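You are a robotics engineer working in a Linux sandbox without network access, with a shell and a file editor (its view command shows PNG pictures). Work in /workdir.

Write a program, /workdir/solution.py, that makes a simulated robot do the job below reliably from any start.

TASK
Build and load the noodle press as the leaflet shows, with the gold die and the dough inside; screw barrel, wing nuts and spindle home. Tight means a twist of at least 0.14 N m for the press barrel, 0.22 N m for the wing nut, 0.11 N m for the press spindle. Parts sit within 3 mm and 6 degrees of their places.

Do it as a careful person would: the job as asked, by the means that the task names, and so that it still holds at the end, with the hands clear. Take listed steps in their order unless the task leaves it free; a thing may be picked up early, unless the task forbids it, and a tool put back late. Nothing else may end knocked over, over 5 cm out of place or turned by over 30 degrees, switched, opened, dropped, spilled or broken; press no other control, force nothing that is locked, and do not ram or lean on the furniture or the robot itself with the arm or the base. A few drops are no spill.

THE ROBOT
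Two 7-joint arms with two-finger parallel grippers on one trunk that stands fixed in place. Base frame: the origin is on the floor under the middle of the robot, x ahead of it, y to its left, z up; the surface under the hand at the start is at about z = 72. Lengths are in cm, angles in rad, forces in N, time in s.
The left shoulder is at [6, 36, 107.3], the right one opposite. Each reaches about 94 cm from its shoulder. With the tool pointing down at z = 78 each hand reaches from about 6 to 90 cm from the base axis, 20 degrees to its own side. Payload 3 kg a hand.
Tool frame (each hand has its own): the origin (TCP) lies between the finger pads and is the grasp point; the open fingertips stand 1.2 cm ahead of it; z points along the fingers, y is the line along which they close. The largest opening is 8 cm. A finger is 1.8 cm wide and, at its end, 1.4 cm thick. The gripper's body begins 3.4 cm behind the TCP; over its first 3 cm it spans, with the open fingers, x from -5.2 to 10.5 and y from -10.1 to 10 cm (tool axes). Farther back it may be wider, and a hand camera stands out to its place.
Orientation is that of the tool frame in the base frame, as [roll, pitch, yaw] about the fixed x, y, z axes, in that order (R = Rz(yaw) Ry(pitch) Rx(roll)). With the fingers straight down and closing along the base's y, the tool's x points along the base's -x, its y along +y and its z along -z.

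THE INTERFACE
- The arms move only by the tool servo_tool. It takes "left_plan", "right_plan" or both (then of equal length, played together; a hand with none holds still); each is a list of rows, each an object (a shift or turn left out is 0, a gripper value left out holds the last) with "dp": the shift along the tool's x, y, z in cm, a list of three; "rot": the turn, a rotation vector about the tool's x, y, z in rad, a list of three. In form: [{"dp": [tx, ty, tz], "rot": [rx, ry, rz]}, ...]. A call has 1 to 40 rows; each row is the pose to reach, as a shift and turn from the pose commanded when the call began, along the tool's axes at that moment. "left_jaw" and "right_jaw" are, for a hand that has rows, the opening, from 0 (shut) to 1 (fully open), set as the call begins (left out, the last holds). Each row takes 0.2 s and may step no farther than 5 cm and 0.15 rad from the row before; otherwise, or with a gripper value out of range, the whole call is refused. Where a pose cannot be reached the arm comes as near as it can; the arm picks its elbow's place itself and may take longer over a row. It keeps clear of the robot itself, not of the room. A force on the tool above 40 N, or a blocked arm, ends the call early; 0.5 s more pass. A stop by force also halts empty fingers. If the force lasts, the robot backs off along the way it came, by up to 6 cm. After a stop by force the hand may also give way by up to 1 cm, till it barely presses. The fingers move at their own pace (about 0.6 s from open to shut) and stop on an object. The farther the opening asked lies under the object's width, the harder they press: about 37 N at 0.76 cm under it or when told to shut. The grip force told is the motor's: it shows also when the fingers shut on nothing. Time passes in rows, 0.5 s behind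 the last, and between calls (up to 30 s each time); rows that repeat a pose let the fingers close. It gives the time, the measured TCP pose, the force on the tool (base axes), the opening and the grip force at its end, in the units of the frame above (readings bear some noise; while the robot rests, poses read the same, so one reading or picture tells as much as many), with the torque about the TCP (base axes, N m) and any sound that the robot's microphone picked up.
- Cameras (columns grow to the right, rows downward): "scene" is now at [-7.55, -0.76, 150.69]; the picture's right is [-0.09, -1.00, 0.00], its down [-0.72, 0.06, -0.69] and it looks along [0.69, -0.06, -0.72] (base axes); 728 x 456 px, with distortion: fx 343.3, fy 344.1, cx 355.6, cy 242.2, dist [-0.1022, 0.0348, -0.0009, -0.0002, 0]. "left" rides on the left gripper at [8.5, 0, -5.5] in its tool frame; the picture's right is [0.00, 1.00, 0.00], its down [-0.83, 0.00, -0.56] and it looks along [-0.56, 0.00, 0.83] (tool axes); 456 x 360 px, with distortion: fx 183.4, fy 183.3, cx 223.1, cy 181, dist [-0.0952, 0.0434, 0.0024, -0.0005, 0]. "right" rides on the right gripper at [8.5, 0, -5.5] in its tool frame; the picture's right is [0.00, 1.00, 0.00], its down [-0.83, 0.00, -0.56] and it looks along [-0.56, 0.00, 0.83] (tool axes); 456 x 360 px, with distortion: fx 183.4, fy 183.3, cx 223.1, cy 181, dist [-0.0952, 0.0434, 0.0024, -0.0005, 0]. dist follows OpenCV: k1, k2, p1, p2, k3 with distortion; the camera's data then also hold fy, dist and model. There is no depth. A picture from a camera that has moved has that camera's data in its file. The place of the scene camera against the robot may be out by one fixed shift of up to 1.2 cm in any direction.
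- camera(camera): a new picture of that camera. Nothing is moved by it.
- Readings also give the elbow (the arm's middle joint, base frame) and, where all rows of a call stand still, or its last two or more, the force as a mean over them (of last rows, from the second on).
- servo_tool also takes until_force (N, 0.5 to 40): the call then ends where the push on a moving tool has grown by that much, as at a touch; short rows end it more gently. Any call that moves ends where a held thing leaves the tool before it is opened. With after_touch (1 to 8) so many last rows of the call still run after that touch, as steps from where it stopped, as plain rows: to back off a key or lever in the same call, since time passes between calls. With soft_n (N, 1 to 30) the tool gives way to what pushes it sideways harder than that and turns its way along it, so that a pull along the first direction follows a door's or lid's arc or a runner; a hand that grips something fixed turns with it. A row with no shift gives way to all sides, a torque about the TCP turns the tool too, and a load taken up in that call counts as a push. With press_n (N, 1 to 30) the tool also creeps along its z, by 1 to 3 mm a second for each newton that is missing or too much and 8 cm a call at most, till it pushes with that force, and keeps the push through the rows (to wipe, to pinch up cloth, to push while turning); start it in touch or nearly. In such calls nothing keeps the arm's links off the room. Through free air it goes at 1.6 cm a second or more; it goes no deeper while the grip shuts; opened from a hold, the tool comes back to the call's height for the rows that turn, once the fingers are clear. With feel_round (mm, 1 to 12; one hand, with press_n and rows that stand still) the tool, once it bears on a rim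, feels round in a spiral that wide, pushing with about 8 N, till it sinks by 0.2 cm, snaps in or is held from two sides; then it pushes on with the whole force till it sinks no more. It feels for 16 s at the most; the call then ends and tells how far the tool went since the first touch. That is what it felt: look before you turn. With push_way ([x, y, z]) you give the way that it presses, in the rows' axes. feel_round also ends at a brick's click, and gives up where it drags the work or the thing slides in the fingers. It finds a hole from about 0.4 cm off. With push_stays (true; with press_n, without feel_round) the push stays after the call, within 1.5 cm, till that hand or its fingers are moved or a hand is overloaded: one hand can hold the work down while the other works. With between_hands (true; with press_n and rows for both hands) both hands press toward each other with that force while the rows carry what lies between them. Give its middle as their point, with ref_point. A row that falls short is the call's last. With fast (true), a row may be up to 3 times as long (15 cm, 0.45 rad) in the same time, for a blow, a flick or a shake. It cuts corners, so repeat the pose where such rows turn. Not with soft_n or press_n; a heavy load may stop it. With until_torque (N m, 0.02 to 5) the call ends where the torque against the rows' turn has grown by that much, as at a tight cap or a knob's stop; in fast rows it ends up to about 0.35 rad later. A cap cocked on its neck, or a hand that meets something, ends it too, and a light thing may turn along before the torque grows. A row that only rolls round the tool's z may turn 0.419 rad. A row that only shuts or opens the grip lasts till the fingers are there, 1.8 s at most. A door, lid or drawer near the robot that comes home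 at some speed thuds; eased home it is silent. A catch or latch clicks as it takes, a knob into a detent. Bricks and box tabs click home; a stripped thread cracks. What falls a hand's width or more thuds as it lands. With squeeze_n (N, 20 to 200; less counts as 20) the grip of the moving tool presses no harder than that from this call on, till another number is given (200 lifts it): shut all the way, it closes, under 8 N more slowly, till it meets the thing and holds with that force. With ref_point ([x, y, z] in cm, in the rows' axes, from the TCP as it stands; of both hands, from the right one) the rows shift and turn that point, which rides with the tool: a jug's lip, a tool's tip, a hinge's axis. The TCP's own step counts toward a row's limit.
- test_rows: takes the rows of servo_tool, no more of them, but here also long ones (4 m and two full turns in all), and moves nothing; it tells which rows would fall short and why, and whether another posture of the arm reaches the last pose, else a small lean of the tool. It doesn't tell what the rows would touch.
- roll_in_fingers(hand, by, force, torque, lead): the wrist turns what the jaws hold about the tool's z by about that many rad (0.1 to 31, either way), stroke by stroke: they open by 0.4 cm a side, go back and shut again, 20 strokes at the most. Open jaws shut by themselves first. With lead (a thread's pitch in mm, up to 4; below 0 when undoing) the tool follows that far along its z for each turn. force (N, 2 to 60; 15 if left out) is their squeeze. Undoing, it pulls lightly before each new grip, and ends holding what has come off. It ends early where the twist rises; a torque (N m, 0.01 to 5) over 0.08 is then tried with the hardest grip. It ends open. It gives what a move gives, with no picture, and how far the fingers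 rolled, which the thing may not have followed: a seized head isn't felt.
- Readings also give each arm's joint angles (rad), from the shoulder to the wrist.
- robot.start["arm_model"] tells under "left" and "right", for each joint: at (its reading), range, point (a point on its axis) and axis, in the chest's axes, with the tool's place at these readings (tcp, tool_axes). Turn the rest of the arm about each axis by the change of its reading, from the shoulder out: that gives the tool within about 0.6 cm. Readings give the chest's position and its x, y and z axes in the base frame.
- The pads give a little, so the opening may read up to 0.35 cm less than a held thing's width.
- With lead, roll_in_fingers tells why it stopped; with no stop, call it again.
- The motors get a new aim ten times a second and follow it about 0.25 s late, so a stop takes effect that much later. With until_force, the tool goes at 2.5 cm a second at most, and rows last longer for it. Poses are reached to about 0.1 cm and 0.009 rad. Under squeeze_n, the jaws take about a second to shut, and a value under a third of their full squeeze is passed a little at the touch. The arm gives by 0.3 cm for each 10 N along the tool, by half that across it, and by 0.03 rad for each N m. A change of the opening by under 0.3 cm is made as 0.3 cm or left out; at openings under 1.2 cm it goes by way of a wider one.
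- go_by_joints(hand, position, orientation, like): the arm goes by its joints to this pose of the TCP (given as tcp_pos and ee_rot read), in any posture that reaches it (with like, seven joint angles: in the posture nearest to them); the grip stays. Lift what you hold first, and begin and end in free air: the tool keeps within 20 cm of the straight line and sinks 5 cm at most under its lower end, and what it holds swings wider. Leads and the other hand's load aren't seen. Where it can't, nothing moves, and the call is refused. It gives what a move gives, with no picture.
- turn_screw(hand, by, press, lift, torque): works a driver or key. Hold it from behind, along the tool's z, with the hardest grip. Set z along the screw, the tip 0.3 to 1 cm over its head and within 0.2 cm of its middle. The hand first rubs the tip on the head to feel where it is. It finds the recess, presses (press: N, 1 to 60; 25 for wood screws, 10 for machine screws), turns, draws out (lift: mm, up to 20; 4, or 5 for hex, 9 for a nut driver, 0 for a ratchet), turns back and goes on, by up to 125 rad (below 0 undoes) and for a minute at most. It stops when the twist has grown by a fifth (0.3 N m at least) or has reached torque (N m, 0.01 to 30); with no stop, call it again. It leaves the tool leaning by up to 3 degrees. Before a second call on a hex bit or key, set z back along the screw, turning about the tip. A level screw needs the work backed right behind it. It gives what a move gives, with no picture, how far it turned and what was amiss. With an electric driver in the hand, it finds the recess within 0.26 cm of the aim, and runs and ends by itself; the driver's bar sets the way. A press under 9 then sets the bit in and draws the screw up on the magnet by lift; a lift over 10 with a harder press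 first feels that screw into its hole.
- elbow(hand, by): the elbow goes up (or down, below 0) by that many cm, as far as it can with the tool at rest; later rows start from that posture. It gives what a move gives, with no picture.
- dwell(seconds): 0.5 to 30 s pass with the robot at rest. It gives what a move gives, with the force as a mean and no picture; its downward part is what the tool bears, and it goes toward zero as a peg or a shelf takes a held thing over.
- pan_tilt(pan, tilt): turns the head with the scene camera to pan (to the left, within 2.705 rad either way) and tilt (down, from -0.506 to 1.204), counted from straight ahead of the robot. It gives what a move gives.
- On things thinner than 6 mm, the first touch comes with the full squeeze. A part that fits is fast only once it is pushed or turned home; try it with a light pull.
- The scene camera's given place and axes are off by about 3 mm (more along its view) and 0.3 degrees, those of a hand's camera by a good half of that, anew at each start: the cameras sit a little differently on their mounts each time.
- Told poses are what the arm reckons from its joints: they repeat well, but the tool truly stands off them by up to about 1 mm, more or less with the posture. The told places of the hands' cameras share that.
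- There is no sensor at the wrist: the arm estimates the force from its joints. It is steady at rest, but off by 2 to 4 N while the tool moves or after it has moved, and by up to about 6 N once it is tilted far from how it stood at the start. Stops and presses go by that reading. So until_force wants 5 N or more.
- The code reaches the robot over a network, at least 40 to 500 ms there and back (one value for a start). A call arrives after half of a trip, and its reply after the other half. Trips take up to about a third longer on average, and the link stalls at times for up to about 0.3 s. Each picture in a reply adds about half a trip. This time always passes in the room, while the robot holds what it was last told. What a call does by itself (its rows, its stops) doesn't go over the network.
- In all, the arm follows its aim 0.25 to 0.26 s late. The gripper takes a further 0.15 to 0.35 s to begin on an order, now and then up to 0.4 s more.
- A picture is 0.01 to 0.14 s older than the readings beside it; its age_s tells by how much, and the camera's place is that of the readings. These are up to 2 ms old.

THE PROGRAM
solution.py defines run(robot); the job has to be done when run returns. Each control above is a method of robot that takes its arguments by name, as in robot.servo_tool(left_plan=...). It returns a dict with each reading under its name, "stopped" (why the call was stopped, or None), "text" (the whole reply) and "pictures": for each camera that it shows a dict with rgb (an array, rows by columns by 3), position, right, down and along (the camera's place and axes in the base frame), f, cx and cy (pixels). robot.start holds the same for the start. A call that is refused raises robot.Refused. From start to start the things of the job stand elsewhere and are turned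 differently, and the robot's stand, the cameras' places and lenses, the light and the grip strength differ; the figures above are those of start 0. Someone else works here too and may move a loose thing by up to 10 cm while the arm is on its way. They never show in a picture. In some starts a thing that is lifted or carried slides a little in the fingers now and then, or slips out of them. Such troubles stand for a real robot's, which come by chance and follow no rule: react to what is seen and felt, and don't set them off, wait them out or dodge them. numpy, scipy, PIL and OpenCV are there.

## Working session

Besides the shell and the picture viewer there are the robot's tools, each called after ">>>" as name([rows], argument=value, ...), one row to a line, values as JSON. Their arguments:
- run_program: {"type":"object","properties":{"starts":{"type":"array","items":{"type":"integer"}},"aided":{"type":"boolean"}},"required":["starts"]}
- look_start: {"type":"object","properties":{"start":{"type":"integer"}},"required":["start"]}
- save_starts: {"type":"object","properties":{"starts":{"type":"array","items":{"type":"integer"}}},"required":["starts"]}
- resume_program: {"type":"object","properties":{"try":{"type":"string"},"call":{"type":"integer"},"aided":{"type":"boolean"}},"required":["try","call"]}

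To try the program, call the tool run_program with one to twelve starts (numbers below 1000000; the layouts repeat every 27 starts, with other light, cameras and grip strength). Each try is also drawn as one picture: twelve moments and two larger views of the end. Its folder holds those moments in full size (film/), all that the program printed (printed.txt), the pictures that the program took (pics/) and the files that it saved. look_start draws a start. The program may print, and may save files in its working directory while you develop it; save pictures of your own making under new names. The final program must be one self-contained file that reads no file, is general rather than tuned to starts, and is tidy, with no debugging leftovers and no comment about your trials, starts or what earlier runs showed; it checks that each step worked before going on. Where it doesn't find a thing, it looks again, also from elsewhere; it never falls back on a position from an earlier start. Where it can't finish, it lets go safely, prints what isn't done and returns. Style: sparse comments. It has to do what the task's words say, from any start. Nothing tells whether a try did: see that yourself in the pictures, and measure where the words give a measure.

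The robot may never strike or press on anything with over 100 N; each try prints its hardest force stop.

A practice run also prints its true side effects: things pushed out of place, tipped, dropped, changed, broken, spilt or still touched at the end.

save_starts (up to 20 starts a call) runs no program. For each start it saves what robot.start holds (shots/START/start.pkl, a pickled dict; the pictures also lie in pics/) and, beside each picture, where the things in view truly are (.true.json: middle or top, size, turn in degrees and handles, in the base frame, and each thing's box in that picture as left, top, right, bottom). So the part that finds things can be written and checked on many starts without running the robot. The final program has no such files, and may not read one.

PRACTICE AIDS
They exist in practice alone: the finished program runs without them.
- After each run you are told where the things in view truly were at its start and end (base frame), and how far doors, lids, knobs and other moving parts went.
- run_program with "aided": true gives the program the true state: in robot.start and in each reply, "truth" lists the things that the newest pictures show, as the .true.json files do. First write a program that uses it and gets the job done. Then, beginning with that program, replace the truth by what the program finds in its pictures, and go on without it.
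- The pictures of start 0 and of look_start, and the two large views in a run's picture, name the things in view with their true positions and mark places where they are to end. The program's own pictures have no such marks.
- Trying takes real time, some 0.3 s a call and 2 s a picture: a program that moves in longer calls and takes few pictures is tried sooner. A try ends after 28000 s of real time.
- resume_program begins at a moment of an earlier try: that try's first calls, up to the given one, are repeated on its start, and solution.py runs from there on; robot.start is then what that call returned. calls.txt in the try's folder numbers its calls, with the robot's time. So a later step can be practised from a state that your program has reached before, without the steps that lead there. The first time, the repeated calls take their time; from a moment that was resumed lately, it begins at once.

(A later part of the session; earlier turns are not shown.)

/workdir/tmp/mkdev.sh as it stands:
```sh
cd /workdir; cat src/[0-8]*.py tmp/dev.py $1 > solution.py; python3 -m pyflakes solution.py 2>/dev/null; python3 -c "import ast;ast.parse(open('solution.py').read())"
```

View /workdir/runs/054_start142/film.png

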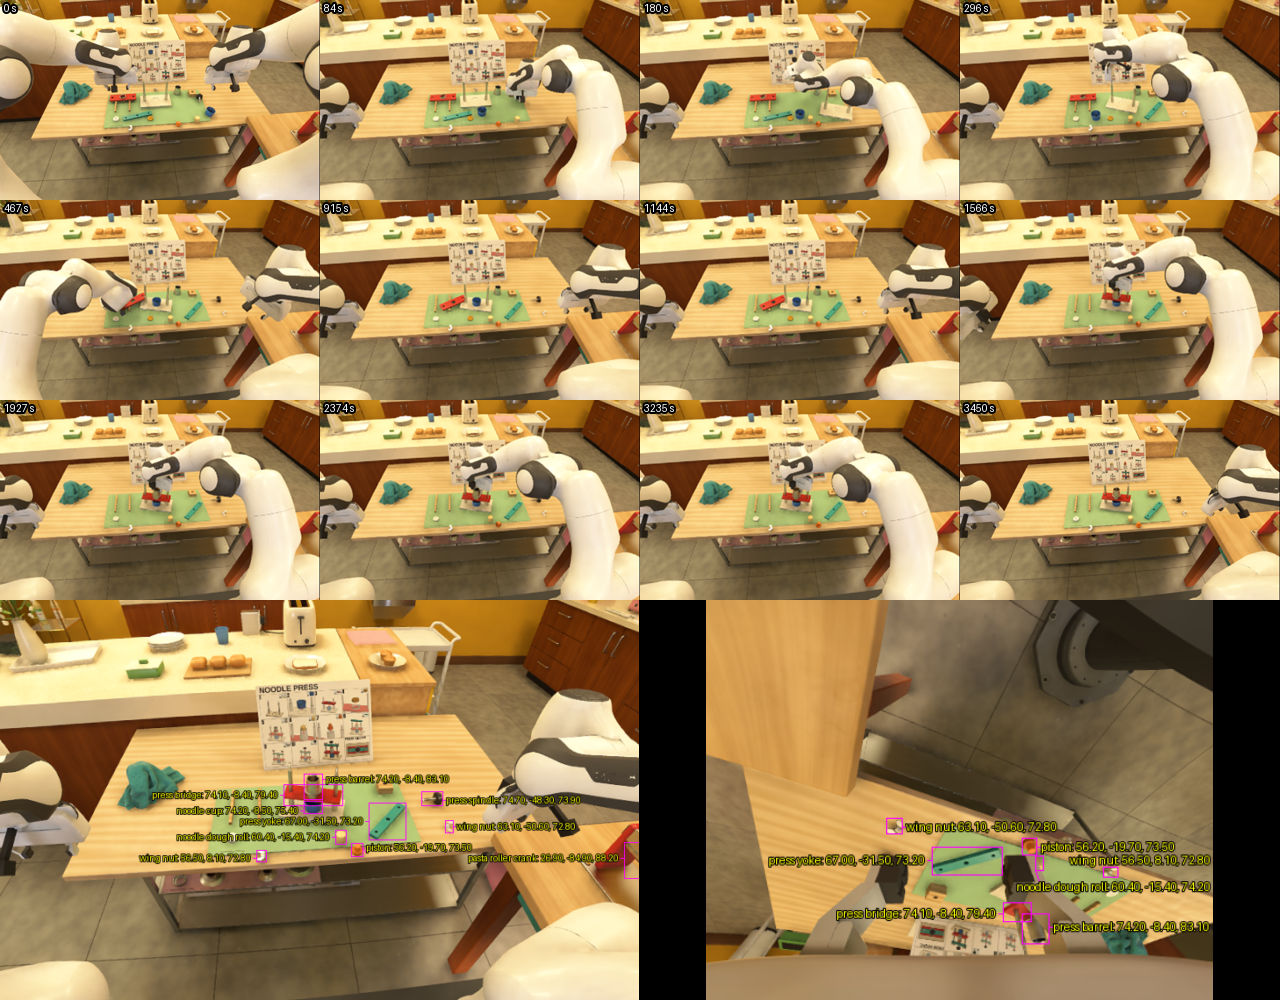

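```bash
cd /workdir; cat src/55_find.py; grep -n 'seated bridge' -B12 runs/054_start142/log.txt | cut -c1-170 | tail -16; ls tmp/*.py | tr '\n' ' '; grep -l 'states.pkl' tmp/*.py
```

```text
# ---------------------------------------------------------------- finding things

GRID = np.stack(np.meshgrid(np.arange(55, 110, 0.5), np.arange(-64, 38, 0.5), [0], indexing='ij'), -1)[:, :, 0]
# the ways a thing can rest: the vertical in its own axes, the height of its middle and the odds against that way
RESTS = {
    'board': [(Z, 0.6, 0)], 'stand': [(Z, 0, 0)], 'ribbon die': [(Z, 0.5, 0)], 'die': [(Z, 0.5, 0)],
    'bridge': [(Z, 0.8, 0), (-Z, 0.8, 0.2)], 'yoke': [(Z, 0.6, 0), (Y, 1.5, 0.2)],
    'cup': [(Z, 1.8, 0), (-Z, 1.8, 0.15), ((0, 1, 0.07), 2.65, 0.15)],
    'barrel': [(Z, 2.9, 0), (-Z, 2.9, 0.15), ((0, 1, -0.13), 2.4, 0.15)],
    'dough': [(Z, 1.6, 0), (Y, 1.43, 0.15)],
    'piston': [(Z, 1.5, 0), (-Z, 1.5, 0.15), ((0, 1, -0.35), 1.35, 0.15)],
    'nut': [((0.34, 0.94, 0), 0.82, 0), ((-0.34, 0.94, 0), 0.82, 0), ((0, 0.84, -0.545), 0.7, 0.03),
            (Z, 1.05, 0.03), (-Z, 1.05, 0.15)],
    'spindle': [(Y, 1.93, 0), ((0, 0.957, 0.29), 1.4, 0.08), (-Z, 3.15, 0.12)],
}


def chroma(pixels):
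    return -np.diff(np.log(pixels + 12.0))


def calibrate(views):
    """Sets a camera's colour gains by the board, the greener half of the table's front, and its place by the finger pads."""
    lens, front = views[0].lens, GRID[(GRID[..., 0] < 87) & (abs(GRID[..., 1]) < 36)] + TABLE * Z
    samples = chroma(np.vstack([lookup(v.picture['rgb'], v.project(front[v.sees(front, v.fingers)])[None])[0] for v in views]))
    green = np.median(samples[samples[:, 0] < np.median(samples[:, 0])], 0)
    pixels = np.vstack([v.picture['rgb'].reshape(-1, 3)[::5] for v in views])
    lens.gain = BOARD_RGB / np.median(pixels[(np.abs(chroma(pixels) - green) < [0.09, 0.15]).all(1)], 0)
    pads = [fit(Thing('pads', v.tool), [v], [], [0.3] * 3 + [0] * 3, bare=True).thing for v in views]
    lens.offset = lens.offset - np.median([(inv(v.tool) @ p.T)[:3, 3] for v, p in zip(views, pads)], 0)
    lens.calibrated = True


def clue_maps(kind, views, known):
    """For each view: the edges, the kind's colour and what is in sight. The floor beyond the table has no colour."""
    maps = []
    for view in views:
        colour, mask = view.likeness(kind), view.uncovered(known)
        if kind == 'nut':
            colour = (colour + view.clutter(mask)) / 2
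        for thing in known:
            if thing.kind == 'board':
                table = view.project(carry(thing.T, TABLE_TOP)).astype(np.int32)
                colour *= cv2.fillPoly(np.zeros_like(mask), [table], 1)
                cv2.polylines(mask, [table], True, 0, 6)
            if thing.kind == 'stand' and {'pale', 'yellow'} & set(LOOKS[kind]):  # on the pale plate only edges tell
                plate = view.paint(np.zeros_like(mask), thing, thing.shape.solids[0], 1)
                colour += plate * (view.clutter(mask) - colour)
        maps.append(np.dstack([view.grain, colour - 0.35, np.ones_like(colour)]) * mask[..., None])
    return maps


def match(thing, shifts, views, maps):
    """For each shift of the thing, how well its edges and colour agree with the pictures."""
    shape, score, sight = thing.shape, np.zeros(len(shifts)), np.zeros(len(shifts))
    core = carry(thing.T, shape.core)
    for view, clues in zip(views, maps):
        if view.sees(core, []).any():
            index = view.outline(thing)
            index = index[::1 + len(index) // (50 if len(shifts) > 1 else 500)]
            points, _, normals, weights = view.edges(thing, index)
            nx, ny = normals.T
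            seen = lookup(clues, view.project(np.vstack([points, core]) + shifts[:, None]))
            rim, inside = seen[:, :len(points)], seen[:, len(points):]
            weights = weights / weights.sum()
            score += dot(rim[..., :2], np.c_[nx * nx - ny * ny, 2 * nx * ny]) @ weights
            score += 0.6 * inside[..., 2].mean(1)
            sight += rim[..., 3] @ weights
    return score / (sight.clip(0.6) + min(0.7, 0.2 * len(views)))


def top_view(views, maps, height):
    """How much each place of the grid looks like the kind, seen on a plane at this height above the table."""
    seen = sum(lookup(clues, v.project(GRID + (TABLE + height) * Z)) for v, clues in zip(views, maps))
    return (seen[..., 2] + 0.35 * seen[..., 3]) / (seen[..., 3] + 0.2 * min(len(views), 5))


def find_leaflet(views, known):
    """Finds the leaflet by the line along which its foot stands on the table."""
    heat, best, best_score = top_view(views, clue_maps('leaflet', views, known), 0), [], 120
    around = np.moveaxis(np.mgrid[-46:47, -46:47, :1], 0, -1)[:, :, 0] / 2
    for yaw in np.radians(np.arange(-130, -49, 2)):
        along, back, _ = np.moveaxis(around @ turn(yaw * Z), -1, 0)
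        scores = cv2.filter2D(heat, -1, (abs(along) < 21) * np.sign(back) * (abs(back) < 2.5), borderType=cv2.BORDER_CONSTANT)
        if scores.max() > best_score:
            foot = GRID[np.unravel_index(scores.argmax(), scores.shape)] + TABLE * Z
            best, best_score = [Thing('leaflet', pose(foot, turn(yaw * Z)))], scores.max()
    return best


def spots(kind, views, maps, near, within):
    """Places on the table where the pictures suggest this kind of thing."""
    heat = top_view(views, maps, 0.8 + RESTS[kind][0][1]) ** 2 * (GRID[..., 0] < 97)
    heat = cv2.GaussianBlur(heat, (0, 0), 0.6 * SHAPES[kind].radius, borderType=cv2.BORDER_CONSTANT)
    if near is not None:
        heat *= norm((GRID - near)[..., :2]) < within
    found, peak = [], heat.max()
    while len(found) < (6 if LOOKS[kind] is METAL else 3) and heat.max() > max(0.2 * peak, 0.003):
        found.append(GRID[np.unravel_index(heat.argmax(), heat.shape)])
        heat[norm(GRID - found[-1]) < max(3, 0.4 * SHAPES[kind].radius)] = 0
    return found


def nearest_rest(thing):
    rests = [(unit(np.array(up, float)), height, against) for up, height, against in RESTS[thing.kind]]
    if thing.kind in ROUND:
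        rests = [(np.r_[norm(up[:2]) * unit(thing.up[:2]), up[2]], height, against) for up, height, against in rests]
    return max(rests, key=lambda rest: rest[0] @ thing.up)


def footing(thing, world):
    """How far the thing floats above the floor."""
    points = carry(thing.T, thing.shape.points)
    return (points[:, 2] - floor_height(points, world)).min()


def lean_axis(point, radius, world):
    """The axis about which a thing at this point could lean on an edge or a rail; zero on even ground."""
    around = np.vstack([ring(share * radius, 16) for share in (0.3, 0.6, 0.9)])
    height = sum(clearance(np.c_[point[:2] + around, np.tile([TABLE + z, 0.1], (48, 1))][:, None], world) < 0 for z in (0.3, 1.2))
    return np.cross(unit(np.r_[(height - height.mean()) @ around, 0]), Z)


def laid_flat(thing, world):
    up, height, _ = nearest_rest(thing)
    z = thing.p[2] if thing.kind in BARS else floor_height(thing.p[None], world)[0] + height
    return Thing(thing.kind, pose([*thing.p[:2], z], turn(swing(thing.T[:3, :3] @ up, Z)) @ thing.T[:3, :3]))


def polish(starts, views, known, maps):
    """The best fit of a loose thing from these starts, lying flat or leaning, and its score."""
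    kind, radius, tried = starts[0].kind, starts[0].shape.radius, []
    tilt = min(0.15, 0.7 / radius)

    def attempt(start, flat):
        slack = [0.4, 0.4, 0.4 * (kind in BARS), 0, 0, 0.15] if flat else [0.4, 0.4, 0.2, 0.1, 0.1, 0.15]
        thing = fit(laid_flat(start, known) if flat else start, views, known, slack).thing
        gap, against = footing(thing, known), nearest_rest(thing)[2]
        if not flat:
            uneven = kind in BARS or lean_axis(thing.p, radius, known).any()
            against = 0.02 + 0.6 * against if uneven else against + (0.15 if kind == 'spindle' else 0.08)
        against += 0.25 * max(-0.15 - gap, (gap - 0.2) * (kind not in BARS), 0)
        tried.append((match(thing, np.zeros((1, 3)), views, maps)[0] - against, thing))

    def best():
        return max(tried, key=lambda t: t[0])[::-1]

    for start in starts:
        attempt(start, nearest_rest(start)[0] @ start.up > 0.99)
    for start in {id(t): t for t in (best()[0], *starts[:3])}.values() if kind not in FIXED else ():
        attempt(start, False)
        axis = lean_axis(start.p, radius, known)
        for angle in (0.15, 0.3, 0.5) if axis.any() and kind not in BARS else ():
            leaning = Thing(kind, moved(laid_flat(start, known).T, np.r_[0, 0, 0, axis * angle]))
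            attempt(Thing(kind, shifted(leaning.T, -footing(leaning, known) * Z)), False)
    for i, step in enumerate(np.random.default_rng(0).normal(size=(8 * (kind not in FIXED), 6))):
        attempt(Thing(kind, moved(best()[0].T, step * [0.3, 0.3, 0.1, tilt, tilt, tilt])), i % 2 == 0)
    return best()


def softened(views, maps, step):
    """The maps blurred for a search in steps of this length."""
    blurs = [0.35 * step * v.picture['f'] / (v.eye[2] - TABLE) for v in views]
    return [cv2.GaussianBlur(m, (0, 0), b) * np.float32([np.hypot(1, b / 2)] * 2 + [1, 1]) for m, b in zip(maps, blurs)]


def attitudes(kind, up):
    """A thing of this kind with this axis of its own upward, turned every way that looks different."""
    on_end = abs(up[2]) == 1
    count = 2 if on_end and kind in (*ROUND, 'ribbon die') else 48 if SHAPES[kind].radius > 6 else 20
    return spin(-np.arange(count // (1 + on_end)) * 2 * np.pi / count) @ pose(R=turn(swing(unit(np.array(up, float)), Z)))


def find(kind, views, known, near=None, within=3.0):
    """The likeliest thing of this kind that the known things do not account for, and its score."""
    maps, radius, trials = clue_maps(kind, views, known), SHAPES[kind].radius, []
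    steps = np.linspace(-1, 1, 9) * (0.9 + 0.25 * radius)
    around = np.array(list(itertools.product(steps, steps, (0, 0.7, 1.3) if kind in BARS else (0,))))
    soft = softened(views, maps, steps[1] - steps[0])
    for place, spot in enumerate(spots(kind, views, maps, near, within)):
        floor = floor_height(spot + around, known if radius < 6 else [t for t in known if t.kind == 'board'])
        shifts, axis = around + np.outer(floor - floor.min(), Z), lean_axis(spot, radius, known) * (radius < 6)
        for (up, height, against), lean in itertools.product(RESTS[kind], (0, 0.45) if axis.any() else (0,)):
            for T in attitudes(kind, up):
                thing = Thing(kind, pose(spot + (floor.min() + height) * Z, turn(axis * lean)) @ T)
                scores = match(thing, shifts, views, soft) - against / (1 + lean)
                trials.append((-scores.max(), (place, up[2], lean), Thing(kind, shifted(thing.T, shifts[scores.argmax()]))))
    trials.sort(key=lambda t: t[0])
    best_of_its_sort = {sort: thing for _, sort, thing in trials[::-1]}
    starts = [thing for _, _, thing in trials[:5]]
    starts += [thing for _, sort, thing in trials[5:] if best_of_its_sort[sort] is thing][:6]
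    if radius > 6:
        starts = [fit(t, views, known, [2, 2, 0.3, 0.03, 0.03, 0.2], (0.08 * radius, 0.04 * radius)).thing for t in starts[:3]]
    return polish(starts, views, known, maps) if starts else (None, 0)


def find_on_press(kind, views, known, press):
    """The likeliest thing of this kind that lies on the press or leans against it, and its score."""
    maps = clue_maps(kind, views, [t for t in known if t.kind == 'board' or set(LOOKS.get(t.kind, ())) & set(LOOKS[kind])])
    is_bar, trials, tried = kind in BARS, [], []
    step, middle = 0.9 if is_bar else 0.55, press[0].p + 12 * Z
    grid = carry(press[0].T, np.mgrid[-11:11:step, -7:7:step, 3:22:step].reshape(3, -1).T)
    gaps = clearance(np.c_[grid, np.full(len(grid), 3.0)][:, None], press) + 3
    grid, soft = grid[(gaps > -1.8) & (gaps < (5.9 if is_bar else 3.2))], softened(views, maps, 1.5 * step)
    grid = grid[np.argsort(-sum(lookup(m, v.project(grid)[:, None])[:, 0, 2] for v, m in zip(views, soft)))[:1200]]
    for (up, _, against), slope in itertools.product(RESTS[kind], (0, -0.3, 0.3, -0.65, 0.65) if is_bar else (0,)):
        for T in attitudes(kind, up):
            R = turn(slope * unit(np.cross(Z, T[:3, 0]))) @ T[:3, :3]
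            scores = match(Thing(kind, pose(middle, R)), grid - middle, views, soft) - against / 2
            trials.append((scores.max(), pose(grid[scores.argmax()], R)))

    def attempt(T):
        thing = fit(Thing(kind, T), views, known, [0.6, 0.6, 0.6, 0.2, 0.2, 0.2], (0.6, 0.3, 0.15, 0.06, 0.0)).thing
        gap = clearance(np.c_[carry(thing.T, thing.shape.hull), np.zeros(len(thing.shape.hull))][None], press)[0]
        tried.append((thing, match(thing, np.zeros((1, 3)), views, maps)[0] - nearest_rest(thing)[2] / 2 - 0.2 * max(0, gap - 0.8)))

    def best():
        return max(tried, key=lambda t: t[1])

    for _, T in sorted(trials, key=lambda t: -t[0])[:8]:
        attempt(T)
    for T in best()[0].T @ pose(np.outer([-3.6, -2.4, -1.2, 1.2, 2.4, 3.6], X)) if is_bar else ():
        attempt(T)
    for step in np.random.default_rng(0).normal(size=(12, 6)):
        attempt(moved(best()[0].T, step * np.repeat([0.3, min(0.25, 1 / SHAPES[kind].radius)], 3)))
    return best()


def furnishings(board):
    """The board with what is fixed on it."""
    if board.T[1, 0] > 0:
        board = Thing('board', board.T @ spin(np.pi))
    return [board, Thing('rails', board.T @ pose([-21.5, 5, 0])), Thing('block', board.T @ pose([26, 9.5, 0]))]


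321-   > stop: stopped in row 3 (left hand): it sank and bears again, or is held from two sides; the commanded pose is now the measured one
322-1252 #605 v211 felt bridge 7.46 [74.26 -8.34 87.52] t2 y-103.0 [ 0.04 -0.03  7.46] [0.4, -1.3, 0.5]
323-1253 #606 v211 lower bridge 7.45 [74.26 -8.34 87.51] t2 y-103.0 [0.8, -2.0, -1.0]
324-   > stop: stopped in row 3 (left hand): it sank and bears again, or is held from two sides; the commanded pose is now the measured one
325-1257 #607 v211 felt bridge 7.42 [74.27 -8.35 87.48] t2 y-103.1 [ 0.01 -0.01  7.42] [-0.2, -0.7, 1.0]
326-1258 #608 v211 lower bridge 7.39 [74.26 -8.35 87.45] t2 y-103.1 [0.9, -1.0, 0.7]
327-   > stop: stopped in row 3 (left hand): it sank and bears again, or is held from two sides; the commanded pose is now the measured one
328-1262 #609 v211 felt bridge 7.34 [74.23 -8.34 87.42] t3 y-103.1 [-0.05  0.01  7.34] [4.9, -3.5, -0.9]
329-1263 #611 v212 held bridge 0.48 [74.06 -8.27 93.77] t5 y-106.2 ERR [0.06 0.03 0.57] t175 y-106 153.64 [ 0.03 -0.02 -0.01] 0.82
330-1263 #611 v212 stand stand 0.96 [74.09 -8.29 72.6 ] t0 y-104.7 ERR [-0.11  0.11] t0 y-105 24.24
331-1272 #613 v212 lower bridge -0.10 [74.17 -8.31 79.9 ] t1 y-104.7 [1.0, 0.7, 2.5]
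332-1276 #616 v213 stand stand 0.57 [74.14 -8.35 72.7 ] t0 y-104.9 ERR [-0.06  0.05] t0 y-105 187.21
333:1276 #616 v213 seated bridge 0.63 [74.09 -8.36 80.1 ] t1 y-104.6 ERR [-0.01  0.04  0.7 ] t180 y-105 [-0.05 -0.01  0.1 ]
tmp/base.py tmp/bundle.py tmp/closetest.py tmp/collect.py tmp/data.py tmp/dev.py tmp/dl.py tmp/droptest.py tmp/dry.py tmp/dryr.py tmp/e1.py tmp/e10.py tmp/e11.py tmp/e12.py tmp/e2.py tmp/e3.py tmp/e4.py tmp/e5.py tmp/e6.py tmp/e7.py tmp/e8.py tmp/e9.py tmp/findtest.py tmp/geo.py tmp/lib.py tmp/list.py tmp/m1.py tmp/mknuts.py tmp/mont.py tmp/nb.py tmp/nuttest.py tmp/ov.py tmp/plantest.py tmp/rd.py tmp/rdJ.py tmp/reach.py tmp/resume.py tmp/rows.py tmp/sheet.py tmp/shifttest.py tmp/slips.py tmp/standtest.py tmp/sub.py tmp/t.py tmp/t10.py tmp/t11.py tmp/t12.py tmp/t13.py tmp/t14.py tmp/t15.py tmp/t16.py tmp/t17.py tmp/t18.py tmp/t2.py tmp/t20.py tmp/t21.py tmp/t22.py tmp/t30.py tmp/t31.py tmp/t32.py tmp/t33.py tmp/t34.py tmp/t35.py tmp/t40.py tmp/t41.py tmp/t42.py tmp/t43.py tmp/t8.py tmp/t9.py tmp/truthcell.py tmp/x.py tmp/x_d.py tmp/dev.py
tmp/resume.py
```

```bash
cd /workdir; cat tmp/resume.py; cat tmp/dry.py | head -150; grep -c . runs/054_start142/calls.txt; sed -n 195,203p runs/054_start142/calls.txt | cut -c1-150
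```

```text
# usage: resume.py run_dir call [extra.py]  -> solution.py that goes on from that state
import sys,pickle,base64,subprocess
st=pickle.load(open(f'/workdir/runs/{sys.argv[1]}/states.pkl','rb'))[int(sys.argv[2])]
subprocess.run(['bash','/workdir/tmp/mkdev.sh']+sys.argv[3:])
open('/workdir/solution.py','a').write(f'''
import base64
_st=pickle.loads(base64.b64decode({base64.b64encode(pickle.dumps(st))!r}))
DEV['calls']={sys.argv[2]}
def _resume(cell):
    un=lambda L:[Thing(*t) for t in L]
    cell.fixed,cell.built,cell.loose,cell.stand,cell.home=un(_st['fixed']),un(_st['built']),un(_st['loose']),Thing('stand',_st['stand']),_st['home']
    for n,(p,l) in _st['hands'].items(): cell.hands[n].parked=p; cell.hands[n].lens.__dict__.update(l)
    Cell.survey=_survey
_survey=Cell.survey; Cell.survey=_resume; prepare=lambda cell:None
STEPS=STEPS[STEPS.index(_st['step']):]
''')
# kinematic dry run of the whole logic on true layouts
import sys,time,traceback
exec(open('/workdir/tmp/data.py').read())
np.set_printoptions(precision=1,suppress=True,linewidth=200)
OUT=[]
def fmt(T): return '(%.0f,%.0f)'%(T[0,3],T[1,3])
def note(tag,kind,value,thing=None,*more):
    if tag=='move': OUT.append('%s%s:%s%.0f%s'%(kind,fmt(thing.T),more[0][0],value,'' if more[2] is False else '>(%.0f,%.0f)'%tuple(more[2][:2])))
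    if tag=='shift': OUT.append('SHIFT%s'%more[-1][:2])
    if tag=='sweep': OUT.append('[%.1f]'%(value-more[0]))
class Refused(Exception): pass
class Fake:
    Refused=Refused
    def __init__(s):
        s.T={'left':tool([57.5,18.6,104.2],0.),'right':tool([55,-26,104.3],0.)}; s.o={'left':8,'right':8}; s.t=0; s.tw=0; s.roll={h:posture(h,s.T[h])[1] for h in s.T}; s.start=s.reply(); s.tw=0
    def reply(s):
        r=dict(stopped=None,time=s.t)
        for h,T in s.T.items():
            r.update({h+'_tcp_pos':T[:3,3].copy(),h+'_ee_rot':Rotation.from_matrix(T[:3,:3]).as_euler('xyz'),h+'_opening':s.o[h],h+'_grasp_force':20,h+'_contact_force':[0,0,0],h+'_ft_torque':[0,0,s.tw],h+'_joint angles':[0]*6+[float(posture(h,T)[1])]})
        return r
    def servo_tool(s,**k):
        for h in s.T:
            if h+'_plan' in k:
                rows=k[h+'_plan']; assert 1<=len(rows)<=40,len(rows)
                P=pose([r['dp'] for r in rows],turn(np.array([r['rot'] for r in rows]))); Q=np.concatenate([np.eye(4)[None],P]); d=inv(Q[:-1])@Q[1:]
                w=rotvec(d); only=(norm(d[:,:3,3])<1e-6)&(norm(w[:,:2])<1e-6)
                if (norm(d[:,:3,3])>5).any() or (norm(w)>np.where(only,0.419,0.15)).any(): OUT.append('REFUSED %.2f %.2f'%(norm(d[:,:3,3]).max(),norm(w).max()))
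                sp=posture(h,s.T[h]@P)[0].min()
                if sp<-0.6: OUT.append('reach%.1f'%sp)
                s.tw=1.0*(len(rows)==1 and abs(rows[0]['rot'][2]-0.03)<1e-6)
                s.T[h]=s.T[h]@P[-1]; s.t+=0.8+0.2*len(rows)
                if h+'_jaw' in k: s.o[h]=8*k[h+'_jaw'] or WIDTH[0]
        return s.reply()
WIDTH=[1]
def drag_nearer(cell,bar):
    pl=plan_drag(bar,cell.obstacles(bar)); OUT.append('DRAG %s'%(pl and (pl[0],pl[1][0,:3,3],pl[1][0,:3,2],pl[1][-5,:3,3],pl[1][-1,:3,3]),))
    if not pl: return False
    h=cell.hands[pl[0]]; h.go(shifted(pl[1][0],4*Z),0); h.line(pl[1][0]); h.play(pl[1]); h.rise(5)
    hole=min(carry(bar.T,np.array([[-7,0,0],[7,0,0.]])),key=lambda p:norm(p-pl[1][0,:3,3])); piv=bar.p-(hole-bar.p)*.6
    for d in np.diff(pl[1][:,:3,3],axis=0): hole=hole+d; piv=hole+unit(across(piv-hole,Z))*11.2
    c=hole+(piv-hole)*7/11.2; bar.T=pose([*c[:2],72.6])@spin(np.arctan2(*(hole-piv)[1::-1])); OUT.append('%s %.0f'%(bar.p,np.degrees(heading(bar.T)))); return True
_routes=routes; _route=Hand.route; import os
def route(s,goal,world,jaw=None):
    t0=time.time(); r=_route(s,goal,world,jaw)
    if s.load and os.environ.get('R') and len(r)>4:
        p=np.vstack([s.p,r[:,:3,3]]); c=[0]+[i for i in range(1,len(p)) if norm(p[i]-p[i-1])<1e-6 and (i==1 or norm(p[i-1]-p[i-2])>1e-6)]+[len(p)-1]
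        OUT.append('\n    <%s n%d %.1fs>'%(' '.join('%.0f,%.0f,%.0f'%tuple(p[i]) for i in c),len(r),time.time()-t0))
    return r
Hand.route=route
_grip=grip
def pinch_dough(hand): hand.set_jaw(2.78)
def grip(cell,part,grasp): WIDTH[0]=grasp.hold.width; return _grip(cell,part,grasp)
Hand.look=lambda s:None
Cell.locate=lambda s,part,views,within:(part,1)
Cell.follow_stand=lambda *a,**k:1
rating=lambda *a:1
class FV:
    def __init__(s,h): s.eye=carry(h.T,CAMERA[None])[0]
Hand.look=lambda s:FV(s)
Cell.follow_load=lambda *a:1
sits_right=lambda *a:True
fit=lambda t,*a,**k:Fit(t,1,100)
def survey(s):
    if s.stand: raise SystemError('survey')
    s.overview_=[h.go(aimed(np.array([*LOOKOUTS[h.name][-1][:2],105]),0,.33),8) for h in sorted(s.hands.values(),key=lambda h:h.name)]
    s.fixed=[t for t in W if t.kind in FIXED[:4]]; s.stand=[t for t in W if t.kind=='stand'][0]; s.home=s.stand.T.copy(); s.loose=[t for t in W if t.kind not in FIXED]; C[0]=s
Cell.survey=survey
_print=print
def print(*a): OUT.append('!!'+' '.join(map(str,a)))
C=[None]
def layout(s):
    L=[]
    for f in glob.glob(f'/workdir/shots/{s}/pics/000_*.true.json'):
        T=json.load(open(f)); L.append(dict(truth=T['things'] if isinstance(T,dict) else T))
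    for f in glob.glob(f'/workdir/runs/03[012]_start{s+27}/log.pkl'): L+=pickle.load(open(f,'rb'))[:8]
    L=all_truth(L); exec(open('/workdir/tmp/truthcell.py').read(),globals())
    return from_truth(L)
if __name__=='__main__':
  for s in (map(int,sys.argv[1:]) if sys.argv[1:] else range(27)):
    W=layout(s); OUT.clear(); t0=time.time(); r=Fake()
    try: run(r)
    except Exception as e: OUT.append('EXC '+traceback.format_exc()[-500:] if not isinstance(e,SystemError) else 'needs survey')
    _print(s,'y0 %.0f'%C[0].home[1,3],'off',(C[0].stand.p-C[0].home[:3,3])[:2],'%.0fdeg'%np.degrees(heading(C[0].stand.T)-heading(C[0].home)),'%.0fs cpu %.0fs'%(r.t,time.time()-t0),' '.join(OUT),flush=True)
1973
195 399.0 s servo_tool
196 399.2 s camera
197 401.7 s servo_tool
198 401.9 s camera
199 405.1 s servo_tool
200 406.4 s elbow
201 406.6 s camera
202 419.7 s servo_tool
203 419.9 s camera
```

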